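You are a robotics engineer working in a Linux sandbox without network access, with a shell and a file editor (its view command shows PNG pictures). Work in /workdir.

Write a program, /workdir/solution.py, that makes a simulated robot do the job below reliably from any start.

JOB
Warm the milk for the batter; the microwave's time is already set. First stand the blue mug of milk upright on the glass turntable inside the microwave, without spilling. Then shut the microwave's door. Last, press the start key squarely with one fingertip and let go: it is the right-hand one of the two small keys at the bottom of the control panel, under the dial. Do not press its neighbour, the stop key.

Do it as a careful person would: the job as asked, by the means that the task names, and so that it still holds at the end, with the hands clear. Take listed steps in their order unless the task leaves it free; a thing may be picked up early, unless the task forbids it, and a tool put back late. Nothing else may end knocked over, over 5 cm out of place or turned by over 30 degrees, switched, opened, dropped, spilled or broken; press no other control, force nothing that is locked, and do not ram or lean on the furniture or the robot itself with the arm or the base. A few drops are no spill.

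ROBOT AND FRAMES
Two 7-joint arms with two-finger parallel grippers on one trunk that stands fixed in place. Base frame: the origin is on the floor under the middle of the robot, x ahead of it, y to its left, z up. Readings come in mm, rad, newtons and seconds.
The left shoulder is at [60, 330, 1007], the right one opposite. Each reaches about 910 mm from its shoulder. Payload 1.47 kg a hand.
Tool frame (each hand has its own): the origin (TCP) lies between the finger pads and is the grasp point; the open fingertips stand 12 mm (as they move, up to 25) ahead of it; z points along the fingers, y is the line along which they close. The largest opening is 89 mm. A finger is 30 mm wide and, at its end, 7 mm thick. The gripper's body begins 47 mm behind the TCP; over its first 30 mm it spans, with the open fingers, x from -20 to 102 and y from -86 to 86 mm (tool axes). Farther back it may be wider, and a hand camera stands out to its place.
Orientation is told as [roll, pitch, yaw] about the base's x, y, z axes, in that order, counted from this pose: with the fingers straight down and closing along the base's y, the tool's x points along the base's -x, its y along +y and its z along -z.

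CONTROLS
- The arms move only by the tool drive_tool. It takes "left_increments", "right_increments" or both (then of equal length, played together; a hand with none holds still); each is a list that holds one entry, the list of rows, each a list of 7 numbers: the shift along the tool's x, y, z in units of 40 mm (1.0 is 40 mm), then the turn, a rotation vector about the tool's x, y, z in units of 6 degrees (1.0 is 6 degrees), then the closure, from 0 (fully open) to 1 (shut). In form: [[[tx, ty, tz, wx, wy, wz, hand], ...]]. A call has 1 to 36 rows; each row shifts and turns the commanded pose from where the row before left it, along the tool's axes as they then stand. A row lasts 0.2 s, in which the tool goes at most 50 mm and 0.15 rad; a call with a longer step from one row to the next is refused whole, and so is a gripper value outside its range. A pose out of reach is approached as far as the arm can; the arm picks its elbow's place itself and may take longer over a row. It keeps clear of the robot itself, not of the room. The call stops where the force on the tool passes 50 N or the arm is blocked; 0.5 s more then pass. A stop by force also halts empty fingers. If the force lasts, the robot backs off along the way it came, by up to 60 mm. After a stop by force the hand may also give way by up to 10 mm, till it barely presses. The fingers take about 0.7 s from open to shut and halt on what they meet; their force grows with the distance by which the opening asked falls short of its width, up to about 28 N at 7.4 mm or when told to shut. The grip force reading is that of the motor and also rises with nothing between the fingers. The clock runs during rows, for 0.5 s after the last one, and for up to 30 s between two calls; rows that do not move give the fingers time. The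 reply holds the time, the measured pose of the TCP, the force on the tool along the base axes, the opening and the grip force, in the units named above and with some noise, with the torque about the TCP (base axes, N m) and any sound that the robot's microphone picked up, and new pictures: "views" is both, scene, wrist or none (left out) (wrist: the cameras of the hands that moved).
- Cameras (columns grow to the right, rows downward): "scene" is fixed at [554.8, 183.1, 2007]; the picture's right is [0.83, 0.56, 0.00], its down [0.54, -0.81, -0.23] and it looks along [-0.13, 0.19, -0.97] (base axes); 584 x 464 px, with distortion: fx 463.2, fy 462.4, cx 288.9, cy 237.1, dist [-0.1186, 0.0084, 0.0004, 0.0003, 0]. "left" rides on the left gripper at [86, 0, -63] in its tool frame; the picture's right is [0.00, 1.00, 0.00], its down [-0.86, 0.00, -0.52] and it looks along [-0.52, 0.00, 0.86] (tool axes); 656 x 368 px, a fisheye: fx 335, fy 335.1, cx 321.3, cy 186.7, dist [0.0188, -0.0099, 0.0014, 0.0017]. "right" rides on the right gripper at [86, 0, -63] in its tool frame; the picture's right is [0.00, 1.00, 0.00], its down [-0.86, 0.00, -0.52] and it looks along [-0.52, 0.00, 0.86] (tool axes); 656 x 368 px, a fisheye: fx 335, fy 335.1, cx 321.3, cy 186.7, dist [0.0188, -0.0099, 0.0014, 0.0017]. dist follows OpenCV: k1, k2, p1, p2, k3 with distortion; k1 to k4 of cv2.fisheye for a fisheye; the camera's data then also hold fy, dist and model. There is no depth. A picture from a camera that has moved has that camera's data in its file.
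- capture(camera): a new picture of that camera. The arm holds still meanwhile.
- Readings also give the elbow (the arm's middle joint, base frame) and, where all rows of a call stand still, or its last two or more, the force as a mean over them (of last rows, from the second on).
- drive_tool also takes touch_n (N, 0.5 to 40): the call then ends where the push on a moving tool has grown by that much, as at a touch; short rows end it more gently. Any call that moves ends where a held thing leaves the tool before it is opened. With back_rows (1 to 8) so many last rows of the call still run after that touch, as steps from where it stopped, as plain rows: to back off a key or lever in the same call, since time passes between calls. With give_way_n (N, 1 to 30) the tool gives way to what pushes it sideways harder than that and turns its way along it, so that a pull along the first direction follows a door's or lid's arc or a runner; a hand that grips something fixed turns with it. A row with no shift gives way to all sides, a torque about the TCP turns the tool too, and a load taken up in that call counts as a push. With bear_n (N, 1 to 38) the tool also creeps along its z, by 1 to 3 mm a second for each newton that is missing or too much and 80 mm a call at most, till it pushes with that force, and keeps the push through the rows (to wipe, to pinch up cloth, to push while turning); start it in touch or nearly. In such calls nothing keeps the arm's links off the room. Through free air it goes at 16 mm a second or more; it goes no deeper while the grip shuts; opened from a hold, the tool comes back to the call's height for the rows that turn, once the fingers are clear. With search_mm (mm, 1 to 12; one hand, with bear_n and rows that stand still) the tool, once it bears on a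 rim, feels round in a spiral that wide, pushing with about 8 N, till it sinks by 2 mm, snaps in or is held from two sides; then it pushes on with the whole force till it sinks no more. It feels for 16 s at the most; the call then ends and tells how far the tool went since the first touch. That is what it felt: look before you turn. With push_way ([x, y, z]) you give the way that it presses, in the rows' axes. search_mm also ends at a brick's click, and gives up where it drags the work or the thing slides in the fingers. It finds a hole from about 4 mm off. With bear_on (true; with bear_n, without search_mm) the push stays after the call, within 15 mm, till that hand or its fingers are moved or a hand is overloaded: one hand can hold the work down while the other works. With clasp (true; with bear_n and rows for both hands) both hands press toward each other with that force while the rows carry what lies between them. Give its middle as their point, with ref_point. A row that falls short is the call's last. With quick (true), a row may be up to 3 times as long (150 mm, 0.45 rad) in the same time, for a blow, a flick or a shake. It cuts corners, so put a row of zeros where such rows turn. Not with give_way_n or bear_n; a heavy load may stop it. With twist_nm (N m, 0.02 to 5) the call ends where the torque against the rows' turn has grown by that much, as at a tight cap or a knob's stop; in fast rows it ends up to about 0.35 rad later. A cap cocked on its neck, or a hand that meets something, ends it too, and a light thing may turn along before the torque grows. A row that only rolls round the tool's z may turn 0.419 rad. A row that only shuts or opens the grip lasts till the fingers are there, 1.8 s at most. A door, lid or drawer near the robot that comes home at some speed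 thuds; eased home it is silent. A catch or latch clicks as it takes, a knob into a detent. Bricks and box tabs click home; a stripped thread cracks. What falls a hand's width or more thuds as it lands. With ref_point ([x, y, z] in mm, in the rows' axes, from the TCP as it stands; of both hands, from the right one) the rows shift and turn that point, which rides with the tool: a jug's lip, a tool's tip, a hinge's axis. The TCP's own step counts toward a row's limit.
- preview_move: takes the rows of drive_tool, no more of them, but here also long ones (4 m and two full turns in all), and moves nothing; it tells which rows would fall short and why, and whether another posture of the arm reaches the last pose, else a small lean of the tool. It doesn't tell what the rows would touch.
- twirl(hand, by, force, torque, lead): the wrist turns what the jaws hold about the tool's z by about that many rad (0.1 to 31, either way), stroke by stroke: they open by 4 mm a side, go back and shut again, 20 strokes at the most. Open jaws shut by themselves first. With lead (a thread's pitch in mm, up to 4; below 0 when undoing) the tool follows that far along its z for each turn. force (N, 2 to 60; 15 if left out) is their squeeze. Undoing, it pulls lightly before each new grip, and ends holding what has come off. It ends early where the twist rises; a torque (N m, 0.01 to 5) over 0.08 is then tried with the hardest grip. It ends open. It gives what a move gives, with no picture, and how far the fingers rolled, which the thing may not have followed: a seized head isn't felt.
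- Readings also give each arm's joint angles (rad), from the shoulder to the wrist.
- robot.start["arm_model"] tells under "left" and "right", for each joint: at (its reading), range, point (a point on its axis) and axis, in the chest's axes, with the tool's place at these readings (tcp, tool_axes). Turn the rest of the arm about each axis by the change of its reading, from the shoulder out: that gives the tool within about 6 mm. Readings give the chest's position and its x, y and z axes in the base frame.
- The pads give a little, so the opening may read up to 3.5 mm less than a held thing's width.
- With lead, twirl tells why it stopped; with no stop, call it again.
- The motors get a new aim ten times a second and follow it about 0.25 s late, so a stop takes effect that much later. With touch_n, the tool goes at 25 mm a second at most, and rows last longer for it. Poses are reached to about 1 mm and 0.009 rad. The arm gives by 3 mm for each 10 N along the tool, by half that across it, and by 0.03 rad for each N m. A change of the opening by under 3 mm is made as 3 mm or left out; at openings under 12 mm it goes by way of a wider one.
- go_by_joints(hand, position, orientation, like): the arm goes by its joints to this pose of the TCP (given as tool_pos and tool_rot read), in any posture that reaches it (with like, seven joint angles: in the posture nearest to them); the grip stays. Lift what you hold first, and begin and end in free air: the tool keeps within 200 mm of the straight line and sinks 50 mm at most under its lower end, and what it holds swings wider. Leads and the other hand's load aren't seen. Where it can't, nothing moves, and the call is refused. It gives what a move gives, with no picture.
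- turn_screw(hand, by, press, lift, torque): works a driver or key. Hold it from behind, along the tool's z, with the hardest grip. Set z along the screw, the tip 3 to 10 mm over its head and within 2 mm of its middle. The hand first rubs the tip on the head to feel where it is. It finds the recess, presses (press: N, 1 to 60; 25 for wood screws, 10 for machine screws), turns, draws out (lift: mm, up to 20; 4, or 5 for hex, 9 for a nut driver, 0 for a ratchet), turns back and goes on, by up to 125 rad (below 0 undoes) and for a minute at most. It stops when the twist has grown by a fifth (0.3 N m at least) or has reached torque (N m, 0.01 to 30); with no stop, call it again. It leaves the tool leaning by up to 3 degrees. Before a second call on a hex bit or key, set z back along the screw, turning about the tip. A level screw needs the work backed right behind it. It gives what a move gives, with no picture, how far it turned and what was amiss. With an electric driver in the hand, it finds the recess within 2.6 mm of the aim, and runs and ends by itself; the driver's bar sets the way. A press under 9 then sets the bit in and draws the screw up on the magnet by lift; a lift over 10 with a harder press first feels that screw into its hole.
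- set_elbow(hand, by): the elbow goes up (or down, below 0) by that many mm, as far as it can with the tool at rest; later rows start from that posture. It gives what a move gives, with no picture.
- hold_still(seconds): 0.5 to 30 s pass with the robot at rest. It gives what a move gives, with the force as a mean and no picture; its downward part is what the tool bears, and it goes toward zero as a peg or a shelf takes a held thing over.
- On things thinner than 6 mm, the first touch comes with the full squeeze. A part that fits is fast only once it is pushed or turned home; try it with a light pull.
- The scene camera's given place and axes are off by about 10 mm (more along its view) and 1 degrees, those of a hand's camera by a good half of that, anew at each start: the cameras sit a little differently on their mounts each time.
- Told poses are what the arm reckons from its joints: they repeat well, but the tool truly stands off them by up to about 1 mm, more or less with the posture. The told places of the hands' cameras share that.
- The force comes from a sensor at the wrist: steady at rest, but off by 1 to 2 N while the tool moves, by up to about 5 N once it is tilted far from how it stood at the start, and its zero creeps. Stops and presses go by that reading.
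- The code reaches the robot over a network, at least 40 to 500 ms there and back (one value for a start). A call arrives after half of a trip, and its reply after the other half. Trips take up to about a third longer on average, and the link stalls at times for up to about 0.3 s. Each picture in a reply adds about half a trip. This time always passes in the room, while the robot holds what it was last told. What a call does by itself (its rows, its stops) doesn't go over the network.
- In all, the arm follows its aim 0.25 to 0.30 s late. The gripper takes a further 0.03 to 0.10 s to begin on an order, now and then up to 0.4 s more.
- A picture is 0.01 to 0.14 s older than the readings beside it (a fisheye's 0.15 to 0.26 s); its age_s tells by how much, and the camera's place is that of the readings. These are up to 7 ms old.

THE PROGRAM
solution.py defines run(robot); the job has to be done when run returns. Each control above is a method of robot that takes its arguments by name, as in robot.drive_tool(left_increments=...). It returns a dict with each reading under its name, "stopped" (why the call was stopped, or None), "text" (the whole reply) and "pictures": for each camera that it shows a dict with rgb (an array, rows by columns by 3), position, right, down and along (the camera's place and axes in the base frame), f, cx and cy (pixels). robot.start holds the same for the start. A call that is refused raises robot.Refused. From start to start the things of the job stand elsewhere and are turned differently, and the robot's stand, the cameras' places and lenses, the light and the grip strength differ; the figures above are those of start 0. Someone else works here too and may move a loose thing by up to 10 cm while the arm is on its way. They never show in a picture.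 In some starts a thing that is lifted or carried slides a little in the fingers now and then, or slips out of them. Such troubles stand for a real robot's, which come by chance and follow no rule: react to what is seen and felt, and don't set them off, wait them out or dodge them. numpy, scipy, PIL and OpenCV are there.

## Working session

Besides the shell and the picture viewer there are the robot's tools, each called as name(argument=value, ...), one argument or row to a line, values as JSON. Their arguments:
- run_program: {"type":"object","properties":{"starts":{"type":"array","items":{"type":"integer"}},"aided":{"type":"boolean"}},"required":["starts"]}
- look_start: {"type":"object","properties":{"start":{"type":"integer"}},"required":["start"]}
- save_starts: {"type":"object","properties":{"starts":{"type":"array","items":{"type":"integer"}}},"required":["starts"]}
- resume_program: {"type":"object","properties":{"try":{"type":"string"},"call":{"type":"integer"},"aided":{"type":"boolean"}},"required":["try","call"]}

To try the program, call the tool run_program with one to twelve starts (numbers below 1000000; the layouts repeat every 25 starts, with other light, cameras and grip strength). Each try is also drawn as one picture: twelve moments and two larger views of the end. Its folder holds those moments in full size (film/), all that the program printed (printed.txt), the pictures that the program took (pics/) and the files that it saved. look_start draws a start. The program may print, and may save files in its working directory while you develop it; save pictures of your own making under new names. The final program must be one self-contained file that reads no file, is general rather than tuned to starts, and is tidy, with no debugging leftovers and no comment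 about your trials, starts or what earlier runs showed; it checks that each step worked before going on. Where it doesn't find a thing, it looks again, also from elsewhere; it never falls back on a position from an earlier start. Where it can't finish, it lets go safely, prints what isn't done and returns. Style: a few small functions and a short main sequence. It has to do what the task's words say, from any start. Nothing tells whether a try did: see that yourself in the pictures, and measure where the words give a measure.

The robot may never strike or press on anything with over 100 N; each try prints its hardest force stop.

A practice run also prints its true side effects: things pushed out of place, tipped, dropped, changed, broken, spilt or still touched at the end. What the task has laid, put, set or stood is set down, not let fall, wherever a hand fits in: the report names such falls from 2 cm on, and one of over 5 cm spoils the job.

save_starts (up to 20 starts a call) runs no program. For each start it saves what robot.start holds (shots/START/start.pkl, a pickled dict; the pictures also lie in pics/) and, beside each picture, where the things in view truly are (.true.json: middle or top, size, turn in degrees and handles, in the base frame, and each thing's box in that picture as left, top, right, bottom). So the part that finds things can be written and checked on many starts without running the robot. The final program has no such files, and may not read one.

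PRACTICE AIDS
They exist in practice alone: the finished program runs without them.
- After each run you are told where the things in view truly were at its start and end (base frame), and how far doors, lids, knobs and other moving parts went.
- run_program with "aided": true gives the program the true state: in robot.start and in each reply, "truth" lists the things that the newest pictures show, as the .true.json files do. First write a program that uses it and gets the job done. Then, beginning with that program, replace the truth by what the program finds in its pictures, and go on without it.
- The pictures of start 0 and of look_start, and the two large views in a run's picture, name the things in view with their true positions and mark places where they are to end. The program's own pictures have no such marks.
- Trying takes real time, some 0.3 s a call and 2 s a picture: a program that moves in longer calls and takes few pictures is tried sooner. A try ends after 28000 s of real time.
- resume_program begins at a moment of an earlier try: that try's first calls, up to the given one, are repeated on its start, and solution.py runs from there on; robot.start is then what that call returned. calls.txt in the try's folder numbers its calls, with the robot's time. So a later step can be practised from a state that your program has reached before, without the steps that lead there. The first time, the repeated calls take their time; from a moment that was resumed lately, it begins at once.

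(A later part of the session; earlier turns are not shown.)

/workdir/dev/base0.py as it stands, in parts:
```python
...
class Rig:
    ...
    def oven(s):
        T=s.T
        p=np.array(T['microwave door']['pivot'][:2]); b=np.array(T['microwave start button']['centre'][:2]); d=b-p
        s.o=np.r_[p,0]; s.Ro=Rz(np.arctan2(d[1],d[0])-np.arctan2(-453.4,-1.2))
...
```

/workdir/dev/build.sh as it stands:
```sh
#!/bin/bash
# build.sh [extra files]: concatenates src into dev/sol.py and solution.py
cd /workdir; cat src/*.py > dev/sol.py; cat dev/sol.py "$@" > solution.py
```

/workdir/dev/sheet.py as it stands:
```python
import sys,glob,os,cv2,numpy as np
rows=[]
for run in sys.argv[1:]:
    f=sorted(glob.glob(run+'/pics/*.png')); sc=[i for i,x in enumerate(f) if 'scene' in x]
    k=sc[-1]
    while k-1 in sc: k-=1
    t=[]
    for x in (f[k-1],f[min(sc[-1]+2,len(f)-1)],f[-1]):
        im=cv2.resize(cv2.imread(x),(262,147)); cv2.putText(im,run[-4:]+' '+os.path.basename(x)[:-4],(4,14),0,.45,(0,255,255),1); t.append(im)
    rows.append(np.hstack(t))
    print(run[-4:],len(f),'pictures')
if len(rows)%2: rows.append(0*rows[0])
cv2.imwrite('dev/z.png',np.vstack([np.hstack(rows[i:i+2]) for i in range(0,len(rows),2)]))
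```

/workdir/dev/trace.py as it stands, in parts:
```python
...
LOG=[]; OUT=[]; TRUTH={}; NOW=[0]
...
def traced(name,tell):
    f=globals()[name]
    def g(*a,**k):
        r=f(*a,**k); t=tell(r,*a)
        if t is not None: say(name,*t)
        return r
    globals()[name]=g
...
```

View /workdir/dev/z.png

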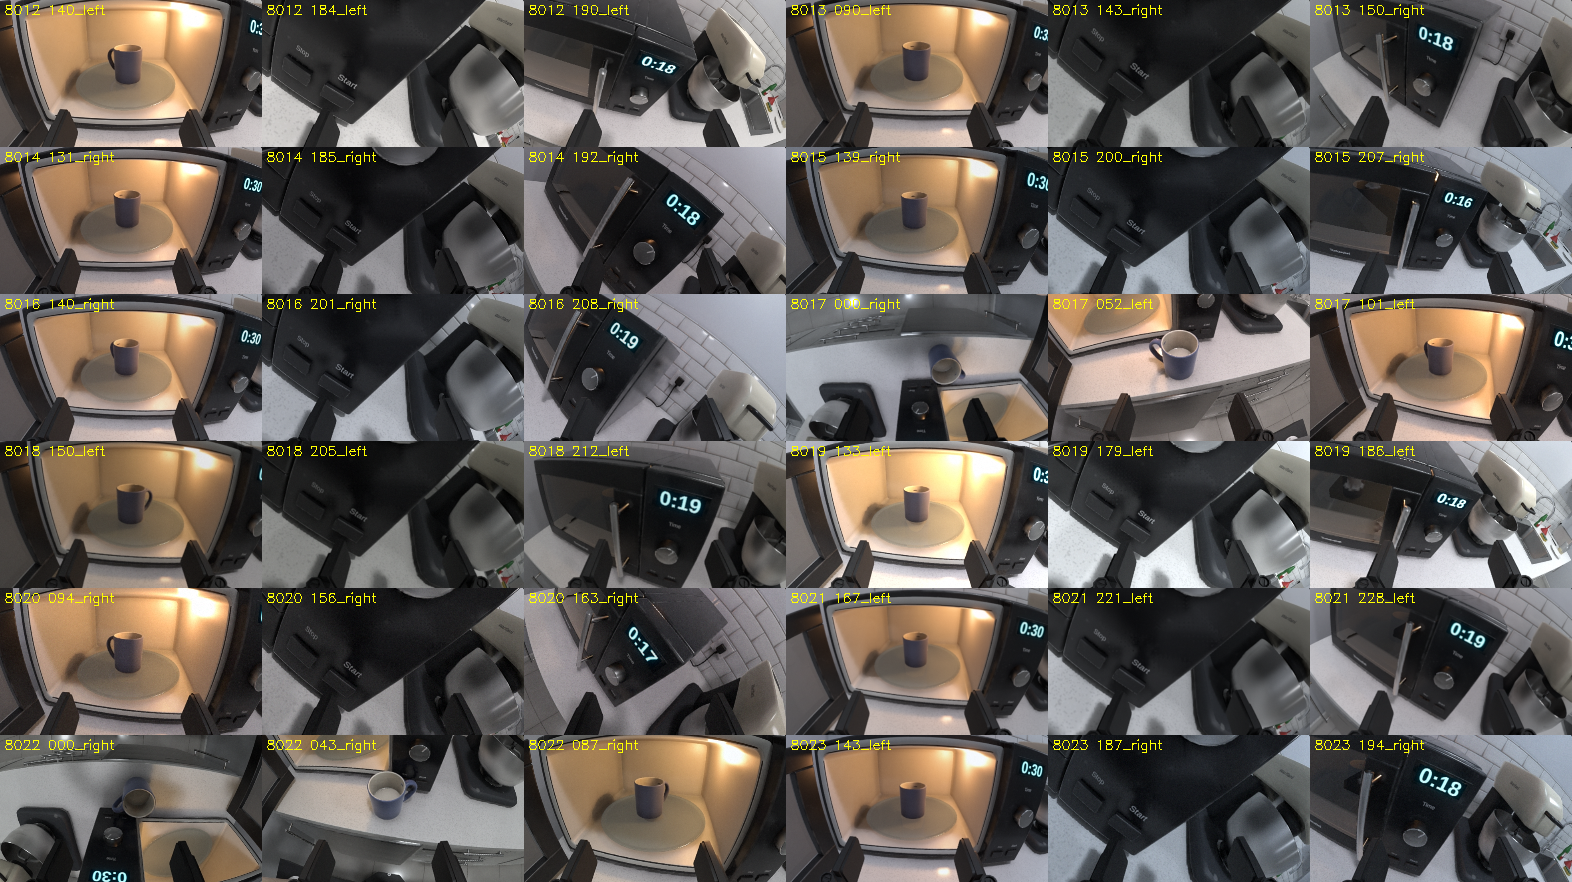

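run_program(
  starts=[8024,8025,8026,8027,8028,8029,8030,8031,8032,8033,8034,8035],
)

```text
start 8024: the program ran to its end; ended at 316 s after 130 calls; force stops 0; side effects: none; picture: runs/049_start8024/film.png
truly, at the start (base frame, mm): mug middle [444.0, -344.0, 957.0], turned 6.0 degrees; microwave plate top [696.0, 214.0, 962.0], turned -89.0 degrees; microwave door middle [311.0, 421.0, 1061.0], turned to 100.0 degrees (shut 0.0, open 100.0); microwave start button middle [504.0, -48.0, 959.0], slid to -0.0 (shut 0.0, open 2.0); microwave stop button middle [503.0, -4.0, 959.0], slid to -0.0 (shut 0.0, open 2.0); microwave time dial middle [495.0, -26.0, 1067.0], turned to 30.0 degrees (shut 0.0, open 330.0)
truly, at the end (base frame, mm): mug middle [697.0, 216.0, 1009.0], turned 104.0 degrees; microwave plate top [696.0, 214.0, 962.0], turned -45.0 degrees; microwave door middle [515.0, 219.0, 1061.0], turned to -0.0 degrees (shut 0.0, open 100.0); microwave start button middle [504.0, -48.0, 959.0], slid to -0.0 (shut 0.0, open 2.0); microwave stop button middle [503.0, -4.0, 959.0], slid to -0.0 (shut 0.0, open 2.0); microwave time dial middle [495.0, -26.0, 1067.0], turned to 30.0 degrees (shut 0.0, open 330.0); microwave turntable middle [696.0, 214.0, 958.0], turned to 404.3 degrees (shut 0.0, open 90.0); stand mixer beater middle [627.0, -315.0, 1036.0], turned to -0.0 degrees (shut 0.0, open 180.0); mixer bowl middle [628.0, -333.0, 1026.0], turned -89.0 degrees
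truly, parts that move: microwave door turns from 0 (shut) to 100 (open) degrees: 100 at the start, -0 to 100 on the way, -0 at the end; microwave start button slides from 0 (shut) to 2 (open) mm: -0 at the start, -0 to 2 on the way, -0 at the end; microwave stop button slides from 0 (shut) to 2 (open) mm: -0 at the start, -0 to -0 on the way, -0 at the end; microwave time dial turns from 0 (shut) to 330 (open) degrees: 30 at the start, 30 to 30 on the way, 30 at the end; stand mixer head turns from 0 (shut) to 50 (open) degrees: -0 at the start, -0 to -0 on the way, -0 at the end; stand mixer beater turns from 0 (shut) to 180 (open) degrees: -0 at the start, -0 to -0 on the way, -0 at the end; microwave turntable turns from 0 (shut) to 90 (open) degrees: 0 at the start, 0 to 404.3 on the way, 404.3 at the end; top kitchen unit drawer slides from 0 (shut) to 475 (open) mm: 0 at the start, 0 to 0 on the way, 0 at the end

start 8025: the program ran to its end; ended at 306 s after 131 calls; force stops 0; side effects: none; picture: runs/049_start8025/film.png
truly, at the start (base frame, mm): mug middle [802.0, 262.0, 957.0], turned -21.0 degrees; microwave plate top [609.0, 787.0, 962.0], turned -43.0 degrees; microwave door middle [194.0, 652.0, 1061.0], turned to 100.0 degrees (shut 0.0, open 100.0); microwave start button middle [665.0, 467.0, 959.0], slid to -0.0 (shut 0.0, open 2.0); microwave stop button middle [633.0, 497.0, 959.0], slid to -0.0 (shut 0.0, open 2.0)
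truly, at the end (base frame, mm): mug middle [633.0, 789.0, 1009.0], turned 20.0 degrees; microwave door middle [481.0, 660.0, 1061.0], turned to -0.0 degrees (shut 0.0, open 100.0); microwave start button middle [665.0, 467.0, 959.0], slid to -0.0 (shut 0.0, open 2.0); microwave stop button middle [633.0, 497.0, 959.0], slid to -0.0 (shut 0.0, open 2.0); microwave time dial middle [643.0, 475.0, 1067.0], turned to 30.0 degrees (shut 0.0, open 330.0); stand mixer beater middle [944.0, 371.0, 1036.0], turned to -0.0 degrees (shut 0.0, open 180.0); mixer bowl middle [957.0, 359.0, 1026.0], turned -43.0 degrees; stand mixer head middle [998.0, 431.0, 1196.0], turned to -0.0 degrees (shut 0.0, open 50.0)
truly, parts that move: microwave door turns from 0 (shut) to 100 (open) degrees: 100 at the start, -0 to 100 on the way, -0 at the end; microwave start button slides from 0 (shut) to 2 (open) mm: -0 at the start, -0 to 2 on the way, -0 at the end; microwave stop button slides from 0 (shut) to 2 (open) mm: -0 at the start, -0 to -0 on the way, -0 at the end; microwave time dial turns from 0 (shut) to 330 (open) degrees: 30 at the start, 30 to 30 on the way, 30 at the end; stand mixer beater turns from 0 (shut) to 180 (open) degrees: -0 at the start, -0 to -0 on the way, -0 at the end; stand mixer head turns from 0 (shut) to 50 (open) degrees: -0 at the start, -0 to -0 on the way, -0 at the end; top kitchen unit drawer slides from 0 (shut) to 475 (open) mm: 0 at the start, 0 to 0 on the way, 0 at the end; second kitchen unit drawer slides from 0 (shut) to 475 (open) mm: 0 at the start, 0 to 0 on the way, 0 at the end

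start 8026: the program ran to its end; ended at 313 s after 131 calls; force stops 0; side effects: none; picture: runs/049_start8026/film.png
truly, at the start (base frame, mm): mug middle [223.0, -683.0, 957.0], turned 20.0 degrees; microwave plate top [708.0, -636.0, 962.0], turned -142.0 degrees; microwave door middle [639.0, -204.0, 1061.0], turned to 100.0 degrees (shut 0.0, open 100.0); microwave start button middle [383.0, -641.0, 959.0], slid to -0.0 (shut 0.0, open 2.0); microwave stop button middle [418.0, -614.0, 959.0], slid to -0.0 (shut 0.0, open 2.0); microwave time dial middle [395.0, -621.0, 1067.0], turned to 30.0 degrees (shut 0.0, open 330.0)
truly, at the end (base frame, mm): mug middle [706.0, -624.0, 1009.0], turned 77.0 degrees; microwave plate top [708.0, -636.0, 962.0], turned -71.0 degrees; microwave door middle [603.0, -489.0, 1061.0], turned to -0.0 degrees (shut 0.0, open 100.0); microwave start button middle [383.0, -641.0, 959.0], slid to -0.0 (shut 0.0, open 2.0); microwave stop button middle [418.0, -614.0, 959.0], slid to -0.0 (shut 0.0, open 2.0); microwave time dial middle [395.0, -621.0, 1067.0], turned to 30.0 degrees (shut 0.0, open 330.0); microwave turntable middle [708.0, -636.0, 958.0], turned to 430.3 degrees (shut 0.0, open 90.0)
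truly, parts that move: microwave door turns from 0 (shut) to 100 (open) degrees: 100 at the start, -0 to 100 on the way, -0 at the end; microwave start button slides from 0 (shut) to 2 (open) mm: -0 at the start, -0 to 1.4 on the way, -0 at the end; microwave stop button slides from 0 (shut) to 2 (open) mm: -0 at the start, -0 to -0 on the way, -0 at the end; microwave time dial turns from 0 (shut) to 330 (open) degrees: 30 at the start, 30 to 30 on the way, 30 at the end; stand mixer beater turns from 0 (shut) to 180 (open) degrees: -0 at the start, -0 to -0 on the way, -0 at the end; stand mixer head turns from 0 (shut) to 50 (open) degrees: -0 at the start, -0 to -0 on the way, -0 at the end; top kitchen unit drawer slides from 0 (shut) to 475 (open) mm: 0 at the start, 0 to 0 on the way, 0 at the end; second kitchen unit drawer slides from 0 (shut) to 475 (open) mm: 0 at the start, 0 to 0 on the way, 0 at the end

start 8027: the program ran to its end; ended at 342 s after 138 calls; force stops 0; side effects: none; picture: runs/049_start8027/film.png
truly, at the start (base frame, mm): mug middle [638.0, 106.0, 957.0], turned -170.0 degrees; microwave plate top [869.0, 304.0, 962.0], turned -83.0 degrees; microwave door middle [465.0, 471.0, 1061.0], turned to 100.0 degrees (shut 0.0, open 100.0); microwave start button middle [704.0, 24.0, 959.0], slid to -0.0 (shut 0.0, open 2.0); microwave stop button middle [699.0, 68.0, 959.0], slid to -0.0 (shut 0.0, open 2.0); microwave time dial middle [693.0, 45.0, 1067.0], turned to 30.0 degrees (shut 0.0, open 330.0); stand mixer beater middle [854.0, -229.0, 1036.0], turned to -0.0 degrees (shut 0.0, open 180.0)
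truly, at the end (base frame, mm): mug middle [877.0, 294.0, 1009.0], turned -10.0 degrees; microwave door middle [689.0, 291.0, 1061.0], turned to -0.0 degrees (shut 0.0, open 100.0); microwave start button middle [704.0, 24.0, 959.0], slid to -0.0 (shut 0.0, open 2.0); microwave stop button middle [699.0, 68.0, 959.0], slid to -0.0 (shut 0.0, open 2.0); microwave time dial middle [693.0, 45.0, 1067.0], turned to 30.0 degrees (shut 0.0, open 330.0); stand mixer beater middle [854.0, -229.0, 1036.0], turned to -0.0 degrees (shut 0.0, open 180.0); mixer bowl middle [856.0, -247.0, 1026.0], turned -83.0 degrees; stand mixer head middle [934.0, -219.0, 1196.0], turned to -0.0 degrees (shut 0.0, open 50.0); microwave turntable middle [869.0, 304.0, 958.0], turned to 396.0 degrees (shut 0.0, open 90.0)
truly, parts that move: microwave door turns from 0 (shut) to 100 (open) degrees: 100 at the start, -0 to 100 on the way, -0 at the end; microwave start button slides from 0 (shut) to 2 (open) mm: -0 at the start, -0 to 2 on the way, -0 at the end; microwave stop button slides from 0 (shut) to 2 (open) mm: -0 at the start, -0 to -0 on the way, -0 at the end; microwave time dial turns from 0 (shut) to 330 (open) degrees: 30 at the start, 30 to 30 on the way, 30 at the end; stand mixer beater turns from 0 (shut) to 180 (open) degrees: -0 at the start, -0 to -0 on the way, -0 at the end; stand mixer head turns from 0 (shut) to 50 (open) degrees: -0 at the start, -0 to -0 on the way, -0 at the end; microwave turntable turns from 0 (shut) to 90 (open) degrees: 0 at the start, 0 to 396 on the way, 396 at the end; top kitchen unit drawer slides from 0 (shut) to 475 (open) mm: 0 at the start, 0 to 0 on the way, 0 at the end

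start 8028: the program ran to its end; ended at 364 s after 153 calls; force stops 0; side effects: none; picture: runs/049_start8028/film.png
truly, at the start (base frame, mm): mug middle [726.0, -357.0, 957.0], turned -72.0 degrees; microwave plate top [951.0, 144.0, 962.0], turned -86.0 degrees; microwave door middle [557.0, 332.0, 1061.0], turned to 100.0 degrees (shut 0.0, open 100.0); microwave start button middle [772.0, -126.0, 959.0], slid to -0.0 (shut 0.0, open 2.0); microwave stop button middle [769.0, -82.0, 959.0], slid to -0.0 (shut 0.0, open 2.0)
truly, at the end (base frame, mm): mug middle [940.0, 144.0, 1009.0], turned 56.0 degrees; microwave door middle [771.0, 141.0, 1061.0], turned to -0.0 degrees (shut 0.0, open 100.0); microwave start button middle [772.0, -126.0, 959.0], slid to -0.0 (shut 0.0, open 2.0); microwave stop button middle [769.0, -82.0, 959.0], slid to -0.0 (shut 0.0, open 2.0); microwave time dial middle [761.0, -105.0, 1067.0], turned to 30.0 degrees (shut 0.0, open 330.0); stand mixer beater middle [908.0, -387.0, 1036.0], turned to -0.0 degrees (shut 0.0, open 180.0); mixer bowl middle [909.0, -406.0, 1026.0], turned -86.0 degrees
truly, parts that move: microwave door turns from 0 (shut) to 100 (open) degrees: 100 at the start, -0 to 100 on the way, -0 at the end; microwave start button slides from 0 (shut) to 2 (open) mm: -0 at the start, -0 to 1.8 on the way, -0 at the end; microwave stop button slides from 0 (shut) to 2 (open) mm: -0 at the start, -0 to -0 on the way, -0 at the end; microwave time dial turns from 0 (shut) to 330 (open) degrees: 30 at the start, 30 to 30 on the way, 30 at the end; stand mixer beater turns from 0 (shut) to 180 (open) degrees: -0 at the start, -0 to -0 on the way, -0 at the end; stand mixer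 head turns from 0 (shut) to 50 (open) degrees: -0 at the start, -0 to -0 on the way, -0 at the end; top kitchen unit drawer slides from 0 (shut) to 475 (open) mm: 0 at the start, 0 to 0 on the way, 0 at the end; second kitchen unit drawer slides from 0 (shut) to 475 (open) mm: 0 at the start, 0 to 0 on the way, 0 at the end

start 8029: the program ran to its end; ended at 202 s after 110 calls; force stops 0; side effects: none; picture: runs/049_start8029/film.png
truly, at the start (base frame, mm): mug middle [366.0, 65.0, 957.0], turned -42.0 degrees; microwave plate top [647.0, 192.0, 962.0], turned -91.0 degrees; microwave door middle [270.0, 413.0, 1061.0], turned to 100.0 degrees (shut 0.0, open 100.0); microwave start button middle [446.0, -62.0, 959.0], slid to -0.0 (shut 0.0, open 2.0); microwave stop button middle [446.0, -18.0, 959.0], slid to -0.0 (shut 0.0, open 2.0); microwave time dial middle [437.0, -40.0, 1067.0], turned to 30.0 degrees (shut 0.0, open 330.0); microwave turntable middle [647.0, 192.0, 958.0], turned to 0.0 degrees (shut 0.0, open 90.0); stand mixer beater middle [559.0, -334.0, 1036.0], turned to -0.0 degrees (shut 0.0, open 180.0); mixer bowl middle [559.0, -352.0, 1026.0], turned -91.0 degrees; stand mixer head middle [640.0, -335.0, 1196.0], turned to -0.0 degrees (shut 0.0, open 50.0)
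truly, at the end (base frame, mm): mug middle [652.0, 181.0, 1009.0], turned -35.0 degrees; microwave door middle [270.0, 413.0, 1061.0], turned to 100.0 degrees (shut 0.0, open 100.0); microwave start button middle [446.0, -62.0, 959.0], slid to -0.0 (shut 0.0, open 2.0); microwave stop button middle [446.0, -18.0, 959.0], slid to -0.0 (shut 0.0, open 2.0); microwave time dial middle [437.0, -40.0, 1067.0], turned to 30.0 degrees (shut 0.0, open 330.0); microwave turntable middle [647.0, 192.0, 958.0], turned to -0.0 degrees (shut 0.0, open 90.0)
truly, parts that move: microwave door turns from 0 (shut) to 100 (open) degrees: 100 at the start, 100 to 100 on the way, 100 at the end; microwave start button slides from 0 (shut) to 2 (open) mm: -0 at the start, -0 to -0 on the way, -0 at the end; microwave stop button slides from 0 (shut) to 2 (open) mm: -0 at the start, -0 to -0 on the way, -0 at the end; microwave time dial turns from 0 (shut) to 330 (open) degrees: 30 at the start, 30 to 30 on the way, 30 at the end; microwave turntable turns from 0 (shut) to 90 (open) degrees: 0 at the start, 0 to 0 on the way, -0 at the end; stand mixer beater turns from 0 (shut) to 180 (open) degrees: -0 at the start, -0 to -0 on the way, -0 at the end; stand mixer head turns from 0 (shut) to 50 (open) degrees: -0 at the start, -0 to -0 on the way, -0 at the end
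Not done: shutting the door, pressing the start key; the robot's shoulder stands in the door's swing.

start 8030: the program ran to its end; ended at 320 s after 133 calls; force stops 0; side effects: none; picture: runs/049_start8030/film.png
truly, at the start (base frame, mm): mug middle [259.0, -761.0, 957.0], turned 66.0 degrees; microwave plate top [818.0, -545.0, 962.0], turned -134.0 degrees; microwave door middle [690.0, -127.0, 1061.0], turned to 100.0 degrees (shut 0.0, open 100.0); microwave start button middle [497.0, -595.0, 959.0], slid to -0.0 (shut 0.0, open 2.0); microwave stop button middle [527.0, -564.0, 959.0], slid to -0.0 (shut 0.0, open 2.0)
truly, at the end (base frame, mm): mug middle [822.0, -537.0, 1009.0], turned 74.0 degrees; microwave plate top [818.0, -545.0, 962.0], turned -86.0 degrees; microwave door middle [693.0, -414.0, 1061.0], turned to 0.0 degrees (shut 0.0, open 100.0); microwave start button middle [497.0, -595.0, 959.0], slid to -0.0 (shut 0.0, open 2.0); microwave stop button middle [527.0, -564.0, 959.0], slid to -0.0 (shut 0.0, open 2.0); microwave time dial middle [506.0, -573.0, 1067.0], turned to 30.0 degrees (shut 0.0, open 330.0); stand mixer beater middle [396.0, -872.0, 1036.0], turned to -0.0 degrees (shut 0.0, open 180.0); mixer bowl middle [384.0, -885.0, 1026.0], turned -134.0 degrees
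truly, parts that move: microwave door turns from 0 (shut) to 100 (open) degrees: 100 at the start, -0 to 100 on the way, 0 at the end; microwave start button slides from 0 (shut) to 2 (open) mm: -0 at the start, -0 to 1.5 on the way, -0 at the end; microwave stop button slides from 0 (shut) to 2 (open) mm: -0 at the start, -0 to -0 on the way, -0 at the end; stand mixer head turns from 0 (shut) to 50 (open) degrees: -0 at the start, -0 to -0 on the way, -0 at the end; stand mixer beater turns from 0 (shut) to 180 (open) degrees: -0 at the start, -0 to -0 on the way, -0 at the end; microwave time dial turns from 0 (shut) to 330 (open) degrees: 30 at the start, 30 to 30 on the way, 30 at the end; stand mixer speed dial turns from 0 (shut) to 120 (open) degrees: 0 at the start, 0 to 0 on the way, 0 at the end; top kitchen unit drawer slides from 0 (shut) to 475 (open) mm: 0 at the start, 0 to 0 on the way, 0 at the end

start 8031: the program ran to its end; ended at 306 s after 120 calls; force stops 0; side effects: none; picture: runs/049_start8031/film.png
truly, at the start (base frame, mm): mug middle [219.0, -792.0, 957.0], turned -138.0 degrees; microwave plate top [784.0, -607.0, 962.0], turned -138.0 degrees; microwave door middle [687.0, -180.0, 1061.0], turned to 100.0 degrees (shut 0.0, open 100.0); microwave start button middle [461.0, -634.0, 959.0], slid to -0.0 (shut 0.0, open 2.0); microwave stop button middle [493.0, -604.0, 959.0], slid to -0.0 (shut 0.0, open 2.0); stand mixer beater middle [340.0, -902.0, 1036.0], turned to -0.0 degrees (shut 0.0, open 180.0); mixer bowl middle [327.0, -915.0, 1026.0], turned -138.0 degrees; stand mixer head middle [395.0, -962.0, 1196.0], turned to -0.0 degrees (shut 0.0, open 50.0); microwave time dial middle [471.0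, -612.0, 1067.0], turned to 30.0 degrees (shut 0.0, open 330.0)
truly, at the end (base frame, mm): mug middle [793.0, -612.0, 1009.0], turned -34.0 degrees; microwave plate top [784.0, -607.0, 962.0], turned -70.0 degrees; microwave door middle [669.0, -467.0, 1061.0], turned to -0.0 degrees (shut 0.0, open 100.0); microwave start button middle [461.0, -634.0, 959.0], slid to -0.0 (shut 0.0, open 2.0); microwave stop button middle [493.0, -604.0, 959.0], slid to -0.0 (shut 0.0, open 2.0); microwave time dial middle [471.0, -612.0, 1067.0], turned to 30.0 degrees (shut 0.0, open 330.0); stand mixer beater middle [340.0, -902.0, 1036.0], turned to -0.0 degrees (shut 0.0, open 180.0); mixer bowl middle [327.0, -915.0, 1026.0], turned -138.0 degrees; stand mixer head middle [395.0, -962.0, 1196.0], turned to -0.0 degrees (shut 0.0, open 50.0)
truly, parts that move: microwave door turns from 0 (shut) to 100 (open) degrees: 100 at the start, -0 to 100 on the way, -0 at the end; microwave start button slides from 0 (shut) to 2 (open) mm: -0 at the start, -0 to 1.8 on the way, -0 at the end; microwave stop button slides from 0 (shut) to 2 (open) mm: -0 at the start, -0 to -0 on the way, -0 at the end; stand mixer beater turns from 0 (shut) to 180 (open) degrees: -0 at the start, -0 to -0 on the way, -0 at the end; stand mixer head turns from 0 (shut) to 50 (open) degrees: -0 at the start, -0 to -0 on the way, -0 at the end; microwave time dial turns from 0 (shut) to 330 (open) degrees: 30 at the start, 30 to 30 on the way, 30 at the end; stand mixer speed dial turns from 0 (shut) to 120 (open) degrees: 0 at the start, 0 to 0 on the way, 0 at the end; top kitchen unit drawer slides from 0 (shut) to 475 (open) mm: 0 at the start, 0 to 0 on the way, 0 at the end

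start 8032: the program ran to its end; ended at 604 s after 260 calls; force stops 0; side effects: none; picture: runs/049_start8032/film.png
truly, at the start (base frame, mm): mug middle [701.0, -237.0, 957.0], turned 167.0 degrees; microwave plate top [956.0, 197.0, 962.0], turned -87.0 degrees; microwave door middle [563.0, 388.0, 1061.0], turned to 100.0 degrees (shut 0.0, open 100.0); microwave start button middle [775.0, -73.0, 959.0], slid to -0.0 (shut 0.0, open 2.0); microwave stop button middle [772.0, -29.0, 959.0], slid to -0.0 (shut 0.0, open 2.0)
truly, at the end (base frame, mm): microwave door middle [775.0, 195.0, 1061.0], turned to -0.0 degrees (shut 0.0, open 100.0); microwave start button middle [775.0, -73.0, 959.0], slid to -0.0 (shut 0.0, open 2.0); microwave stop button middle [772.0, -29.0, 959.0], slid to -0.0 (shut 0.0, open 2.0); microwave time dial middle [764.0, -51.0, 1067.0], turned to 30.0 degrees (shut 0.0, open 330.0); stand mixer beater middle [909.0, -334.0, 1036.0], turned to -0.0 degrees (shut 0.0, open 180.0); mixer bowl middle [910.0, -353.0, 1026.0], turned -87.0 degrees; stand mixer head middle [989.0, -330.0, 1196.0], turned to -0.0 degrees (shut 0.0, open 50.0)
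truly, parts that move: microwave door turns from 0 (shut) to 100 (open) degrees: 100 at the start, -0 to 100 on the way, -0 at the end; microwave start button slides from 0 (shut) to 2 (open) mm: -0 at the start, -0 to -0 on the way, -0 at the end; microwave stop button slides from 0 (shut) to 2 (open) mm: -0 at the start, -0 to -0 on the way, -0 at the end; microwave time dial turns from 0 (shut) to 330 (open) degrees: 30 at the start, 30 to 30 on the way, 30 at the end; stand mixer beater turns from 0 (shut) to 180 (open) degrees: -0 at the start, -0 to -0 on the way, -0 at the end; stand mixer head turns from 0 (shut) to 50 (open) degrees: -0 at the start, -0 to -0 on the way, -0 at the end; top kitchen unit drawer slides from 0 (shut) to 475 (open) mm: 0 at the start, 0 to 0 on the way, 0 at the end; stand mixer speed dial turns from 0 (shut) to 120 (open) degrees: 0 at the start, 0 to 0 on the way, 0 at the end
Not done: pressing the start key; the start key could not be pressed.

start 8033: the program ran to its end; ended at 307 s after 125 calls; force stops 0; side effects: none; picture: runs/049_start8033/film.png
truly, at the start (base frame, mm): mug middle [428.0, -541.0, 957.0], turned 48.0 degrees; microwave plate top [769.0, -631.0, 962.0], turned -138.0 degrees; microwave door middle [672.0, -205.0, 1061.0], turned to 100.0 degrees (shut 0.0, open 100.0); microwave start button middle [445.0, -658.0, 959.0], slid to -0.0 (shut 0.0, open 2.0); microwave stop button middle [478.0, -629.0, 959.0], slid to -0.0 (shut 0.0, open 2.0); microwave time dial middle [456.0, -637.0, 1067.0], turned to 30.0 degrees (shut 0.0, open 330.0)
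truly, at the end (base frame, mm): mug middle [779.0, -625.0, 1009.0], turned 52.0 degrees; microwave plate top [769.0, -631.0, 962.0], turned -109.0 degrees; microwave door middle [654.0, -491.0, 1061.0], turned to -0.0 degrees (shut 0.0, open 100.0); microwave start button middle [445.0, -658.0, 959.0], slid to -0.0 (shut 0.0, open 2.0); microwave stop button middle [478.0, -629.0, 959.0], slid to -0.0 (shut 0.0, open 2.0); microwave time dial middle [456.0, -637.0, 1067.0], turned to 30.0 degrees (shut 0.0, open 330.0); stand mixer beater middle [325.0, -927.0, 1036.0], turned to -0.0 degrees (shut 0.0, open 180.0); mixer bowl middle [311.0, -939.0, 1026.0], turned -138.0 degrees; stand mixer head middle [379.0, -986.0, 1196.0], turned to -0.0 degrees (shut 0.0, open 50.0); stand mixer middle [372.0, -979.0, 1022.0], turned -138.0 degrees
truly, parts that move: microwave door turns from 0 (shut) to 100 (open) degrees: 100 at the start, -0 to 100 on the way, -0 at the end; microwave start button slides from 0 (shut) to 2 (open) mm: -0 at the start, -0 to 1.4 on the way, -0 at the end; microwave stop button slides from 0 (shut) to 2 (open) mm: -0 at the start, -0 to -0 on the way, -0 at the end; microwave time dial turns from 0 (shut) to 330 (open) degrees: 30 at the start, 30 to 30 on the way, 30 at the end; stand mixer head turns from 0 (shut) to 50 (open) degrees: -0 at the start, -0 to -0 on the way, -0 at the end; stand mixer beater turns from 0 (shut) to 180 (open) degrees: -0 at the start, -0 to -0 on the way, -0 at the end; top kitchen unit drawer slides from 0 (shut) to 475 (open) mm: 0 at the start, 0 to 0 on the way, 0 at the end; microwave turntable turns from 0 (shut) to 90 (open) degrees: 0 at the start, 0 to 200.3 on the way, 200.3 at the end

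start 8034: the program ran to its end; ended at 392 s after 160 calls; force stops 0; side effects: none; picture: runs/049_start8034/film.png
truly, at the start (base frame, mm): mug middle [678.0, -393.0, 957.0], turned -14.0 degrees; microwave plate top [929.0, 151.0, 962.0], turned -89.0 degrees; microwave door middle [543.0, 357.0, 1061.0], turned to 100.0 degrees (shut 0.0, open 100.0); microwave start button middle [738.0, -111.0, 959.0], slid to -0.0 (shut 0.0, open 2.0); microwave stop button middle [737.0, -67.0, 959.0], slid to -0.0 (shut 0.0, open 2.0); microwave time dial middle [728.0, -89.0, 1067.0], turned to 30.0 degrees (shut 0.0, open 330.0)
truly, at the end (base frame, mm): microwave door middle [748.0, 156.0, 1061.0], turned to -0.0 degrees (shut 0.0, open 100.0); microwave start button middle [738.0, -111.0, 959.0], slid to -0.0 (shut 0.0, open 2.0); microwave stop button middle [737.0, -67.0, 959.0], slid to -0.0 (shut 0.0, open 2.0); microwave time dial middle [728.0, -89.0, 1067.0], turned to 30.0 degrees (shut 0.0, open 330.0); stand mixer beater middle [862.0, -378.0, 1036.0], turned to -0.0 degrees (shut 0.0, open 180.0); mixer bowl middle [862.0, -396.0, 1026.0], turned -89.0 degrees; stand mixer head middle [943.0, -376.0, 1196.0], turned to -0.0 degrees (shut 0.0, open 50.0)
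truly, parts that move: microwave door turns from 0 (shut) to 100 (open) degrees: 100 at the start, -0 to 100 on the way, -0 at the end; microwave start button slides from 0 (shut) to 2 (open) mm: -0 at the start, -0 to 1.6 on the way, -0 at the end; microwave stop button slides from 0 (shut) to 2 (open) mm: -0 at the start, -0 to -0 on the way, -0 at the end; microwave time dial turns from 0 (shut) to 330 (open) degrees: 30 at the start, 30 to 30 on the way, 30 at the end; stand mixer beater turns from 0 (shut) to 180 (open) degrees: -0 at the start, -0 to -0 on the way, -0 at the end; stand mixer head turns from 0 (shut) to 50 (open) degrees: -0 at the start, -0 to -0 on the way, -0 at the end; top kitchen unit drawer slides from 0 (shut) to 475 (open) mm: 0 at the start, 0 to 0 on the way, 0 at the end; second kitchen unit drawer slides from 0 (shut) to 475 (open) mm: 0 at the start, 0 to 0 on the way, 0 at the end

start 8035: the program ran to its end; ended at 426 s after 171 calls; force stops 0; side effects: none; picture: runs/049_start8035/film.png
truly, at the start (base frame, mm): mug middle [488.0, 177.0, 957.0], turned -173.0 degrees; microwave plate top [749.0, 305.0, 962.0], turned -84.0 degrees; microwave door middle [349.0, 480.0, 1061.0], turned to 100.0 degrees (shut 0.0, open 100.0); microwave start button middle [579.0, 28.0, 959.0], slid to -0.0 (shut 0.0, open 2.0); microwave stop button middle [575.0, 72.0, 959.0], slid to -0.0 (shut 0.0, open 2.0); microwave time dial middle [568.0, 49.0, 1067.0], turned to 30.0 degrees (shut 0.0, open 330.0); stand mixer beater middle [724.0, -228.0, 1036.0], turned to -0.0 degrees (shut 0.0, open 180.0); mixer bowl middle [726.0, -246.0, 1026.0], turned -84.0 degrees
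truly, at the end (base frame, mm): mug middle [750.0, 292.0, 1009.0], turned 63.0 degrees; microwave door middle [569.0, 295.0, 1061.0], turned to -0.0 degrees (shut 0.0, open 100.0); microwave start button middle [579.0, 28.0, 959.0], slid to -0.0 (shut 0.0, open 2.0); microwave stop button middle [575.0, 72.0, 959.0], slid to -0.0 (shut 0.0, open 2.0); microwave time dial middle [568.0, 49.0, 1067.0], turned to 30.0 degrees (shut 0.0, open 330.0); stand mixer beater middle [724.0, -228.0, 1036.0], turned to -0.0 degrees (shut 0.0, open 180.0); mixer bowl middle [726.0, -246.0, 1026.0], turned -84.0 degrees; stand mixer head middle [804.0, -220.0, 1196.0], turned to -0.0 degrees (shut 0.0, open 50.0); stand mixer middle [794.0, -221.0, 1022.0], turned -84.0 degrees
truly, parts that move: microwave door turns from 0 (shut) to 100 (open) degrees: 100 at the start, -0 to 100 on the way, -0 at the end; microwave start button slides from 0 (shut) to 2 (open) mm: -0 at the start, -0 to 2 on the way, -0 at the end; microwave stop button slides from 0 (shut) to 2 (open) mm: -0 at the start, -0 to -0 on the way, -0 at the end; microwave time dial turns from 0 (shut) to 330 (open) degrees: 30 at the start, 30 to 30 on the way, 30 at the end; stand mixer beater turns from 0 (shut) to 180 (open) degrees: -0 at the start, -0 to -0 on the way, -0 at the end; stand mixer head turns from 0 (shut) to 50 (open) degrees: -0 at the start, -0 to -0 on the way, -0 at the end; microwave turntable turns from 0 (shut) to 90 (open) degrees: 0 at the start, 0 to 206.6 on the way, 206.6 at the end; top kitchen unit drawer slides from 0 (shut) to 475 (open) mm: 0 at the start, 0 to 0 on the way, 0 at the end
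```

```bash
cd /workdir; python3 dev/sheet.py runs/049_*; for r in runs/008_start17 runs/012_start17; do echo $r; tail -n 12 $r/printed.txt | cut -c1-220; done
```

```text
8024 15 pictures
8025 15 pictures
8026 15 pictures
8027 17 pictures
8028 17 pictures
8029 12 pictures
8030 15 pictures
8031 15 pictures
8032 62 pictures
8033 15 pictures
8034 17 pictures
8035 17 pictures
runs/008_start17
  63 drive l t 119.5 [316.2, 501.8, 1203.1] F [0.4, -0.1, 0.5] gap 0.0  []
RES q [ 1.02  0.95 -2.48  1.71  0.57  2.24 -2.27] door 90.0 r 76.4 link1 [-37.    66.79] True
  68 go_by l t 127.7 [260.9, 514.9, 1220.9] F [-0.1, 0.2, 0.8] gap 0.0 [ 0.37 -0.25 -0.02  0.01 -0.26 -0.02  0.31] []
  69 go_by l t 129.2 [278.2, 504.7, 1198.2] F [-0.2, 0.2, 0.5] gap 0.0 [ 0.26 -0.18 -0.01  0.01 -0.19 -0.05  0.23] []
  70 go_by l t 130.2 [278.3, 504.6, 1198.2] F [-0.2, 0.1, 0.6] gap 0.0 [ 0.26 -0.18 -0.01  0.01 -0.19 -0.05  0.23] []
  71 go_by l t 131.2 [278.2, 504.7, 1198.2] F [0.1, 0.0, 0.4] gap 0.0 [ 0.26 -0.18 -0.01  0.01 -0.19 -0.05  0.23] []
no way [ 1.28  1.15 -2.46  1.99  0.25  1.71  0.82]
  81 drive l t 151.2 [226.7, 455.7, 1186.9] F [0.7, -0.1, 0.8] gap 0.0  []
  82 drive l t 153.0 [226.5, 450.3, 1186.7] F [0.8, 0.6, 0.7] gap 0.0  ['the left upper arm leant on something, up to 6 N', "stopped in row 5 (left hand): the force on the tool changed by as much as was asked; the comman
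  84 drive l t 156.0 [233.6, 519.3, 1188.4] F [0.5, -0.5, 0.9] gap 0.0  []
RES q [ 1.77  0.4  -2.69  1.74  0.15  2.34 -1.61] door 89.6 r 74.3 link1 [-70.1   24.55] True
no way [ 2.82  1.13  2.55  2.29  0.18  1.45 -2.63]
runs/012_start17
  8 go_by l t 17.4 [170.2, 483.6, 1726.9] F [0.1, 0.2, -0.4] gap 89.0 [ 0.04  0.01  0.05 -0.04  0.3  -0.01 -0.32] []
  24 drive l t 70.3 [196.2, 449.3, 1194.8] F [0.6, -0.1, 0.1] gap 0.0  ['the left upper arm leant on something, up to 8 N', "stopped in row 31 (left hand): the force on the tool changed by as much as was asked; the comma
RES q [-0.3  -0.93 -0.42  2.07  0.13  1.92  0.14] door 90.0 r 76.4 link1 [55.41 52.53] True
   start [-0.2  -0.78 -0.6   1.93  0.06  1.9   0.03]
  32 drive l t 92.9 [189.1, 439.7, 1202.2] F [0.3, 0.4, 0.5] gap 0.0  ['the left upper arm leant on something, up to 7 N', "stopped in row 30 (left hand): the force on the tool changed by as much as was asked; the comman
RES q [-0.54 -0.88 -0.07  2.02 -0.04  1.98 -0.48] door 89.7 r 74.8 link1 [65.74 35.66] True
   start [-0.54 -0.74 -0.19  1.95 -0.12  1.9  -0.6 ]
  36 go_by l t 101.0 [94.1, 550.4, 1389.5] F [-0.3, -0.4, 0.1] gap 0.0 [-0.63  0.41 -0.17 -0.04  0.58  0.2  -0.5 ] []
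  42 drive l t 118.0 [219.0, 441.0, 1200.6] F [0.5, 0.5, 0.3] gap 0.0  ['the left upper arm leant on something, up to 8 N', "stopped in row 30 (left hand): the force on the tool changed by as much as was asked; the comma
RES q [-0.7  -0.84  0.07  2.02  0.    1.91  0.78] door 89.2 r 72.2 link1 [68.81 22.  ] True
   start [-0.73 -0.69 -0.03  1.96 -0.06  1.82  0.67]
```

View /workdir/dev/z.png

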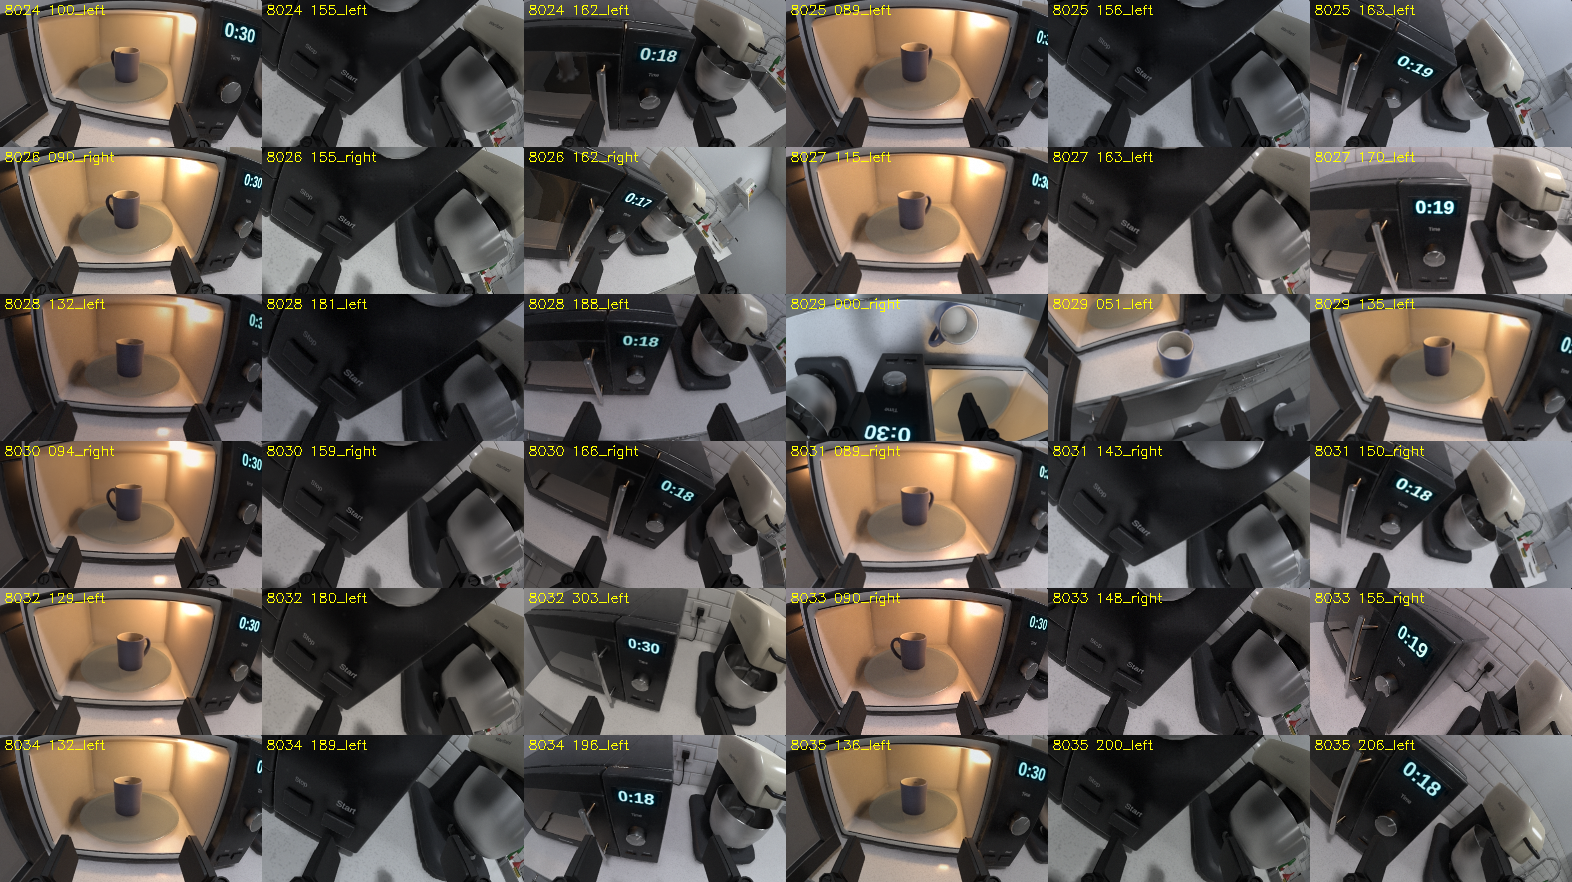

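```bash
cd /workdir; sed -n 135,262p runs/049_start8032/calls.txt | awk '{printf "%s:%s ", $1, substr($4,1,4)}'; echo; ls runs/049_start8032/pics/*.png | xargs -n1 basename | tr '\n' ' '; python3 - <<'EOF'
import glob,cv2,numpy as np,os
f=sorted(glob.glob('runs/049_start8032/pics/*.png'))
k=[i for i,x in enumerate(f) if '180_' in x][0]
T=[(255*(cv2.imread(x)/255.)**.6).astype(np.uint8) for x in f[k::6]]
cv2.imwrite('dev/z.png',np.vstack([np.hstack(T[i:i+2]) for i in range(0,8,2)]))
EOF
```

```text
135:driv 136:go_b 137:driv 138:driv 139:go_b 140:driv 141:hold 142:capt 143:driv 144:hold 145:capt 146:driv 147:hold 148:capt 149:hold 150:capt 151:hold 152:capt 153:hold 154:capt 155:driv 156:hold 157:capt 158:driv 159:hold 160:capt 161:driv 162:hold 163:capt 164:hold 165:capt 166:hold 167:capt 168:hold 169:capt 170:driv 171:go_b 172:hold 173:capt 174:driv 175:hold 176:capt 177:driv 178:hold 179:capt 180:hold 181:capt 182:hold 183:capt 184:hold 185:capt 186:driv 187:hold 188:capt 189:driv 190:hold 191:capt 192:driv 193:hold 194:capt 195:hold 196:capt 197:hold 198:capt 199:hold 200:capt 201:driv 202:hold 203:capt 204:driv 205:hold 206:capt 207:driv 208:hold 209:capt 210:hold 211:capt 212:hold 213:capt 214:hold 215:capt 216:driv 217:hold 218:capt 219:driv 220:hold 221:capt 222:driv 223:hold 224:capt 225:hold 226:capt 227:hold 228:capt 229:hold 230:capt 231:driv 232:hold 233:capt 234:driv 235:hold 236:capt 237:driv 238:hold 239:capt 240:hold 241:capt 242:hold 243:capt 244:hold 245:capt 246:driv 247:hold 248:capt 249:driv 250:hold 251:capt 252:driv 253:hold 254:capt 255:hold 256:capt 257:hold 258:capt 259:hold 260:capt 
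000_left.png 000_right.png 000_scene.png 018_scene.png 028_left.png 043_right.png 048_right.png 083_right.png 102_left.png 115_left.png 119_left.png 129_left.png 146_scene.png 161_scene.png 176_left.png 180_left.png 183_left.png 185_left.png 187_left.png 189_left.png 192_left.png 196_left.png 199_left.png 201_left.png 203_left.png 205_left.png 210_left.png 213_left.png 216_left.png 218_left.png 220_left.png 223_left.png 226_left.png 229_left.png 233_left.png 235_left.png 237_left.png 239_left.png 242_left.png 245_left.png 249_left.png 251_left.png 253_left.png 255_left.png 258_left.png 261_left.png 265_left.png 267_left.png 269_left.png 271_left.png 274_left.png 277_left.png 281_left.png 283_left.png 285_left.png 287_left.png 290_left.png 293_left.png 297_left.png 299_left.png 301_left.png 303_left.png 
```

View /workdir/dev/z.png

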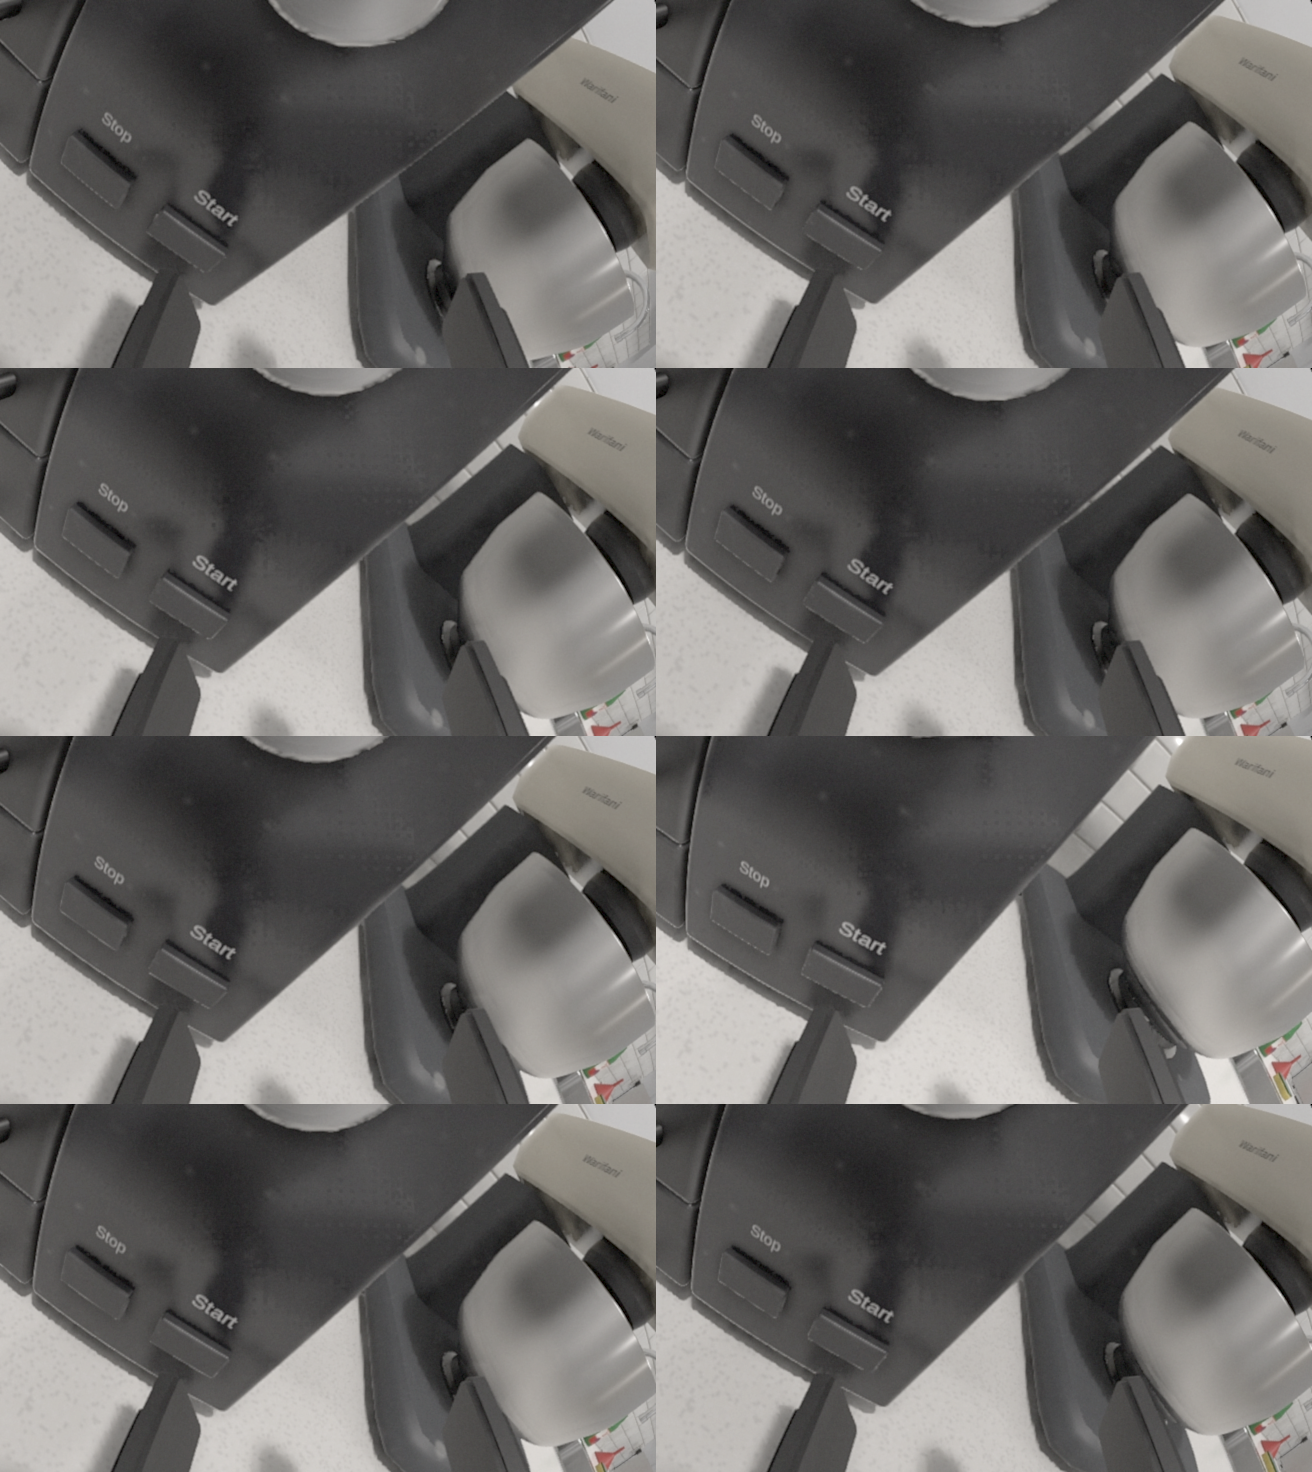

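```bash
cd /workdir; cat >> dev/trace.py <<'EOF'
STATES=[]
def keep(v,rig,w,c):
    STATES.append((len(LOG)-1,c,w.oven.copy(),{k:m.copy() for k,m in w.mounts.items()},v.screens,v.agreement)); pickle.dump(STATES,open('states.pkl','wb'))
traced('see',keep)
EOF
dev/build.sh dev/trace.py; cat runs/049_start8032/pics/180_left.json
```

```text
{"position": [686.2, -56.8, 1055.3], "right": [0.0961, -0.7077, 0.7], "down": [-0.5171, -0.6364, -0.5724], "along": [0.8505, -0.3069, -0.4272], "f": 335.0, "cx": 321.3, "cy": 186.7, "fy": 335.1, "dist": [0.0188, -0.0099, 0.0014, 0.0017], "model": "fisheye", "age_s": 0.174}
```

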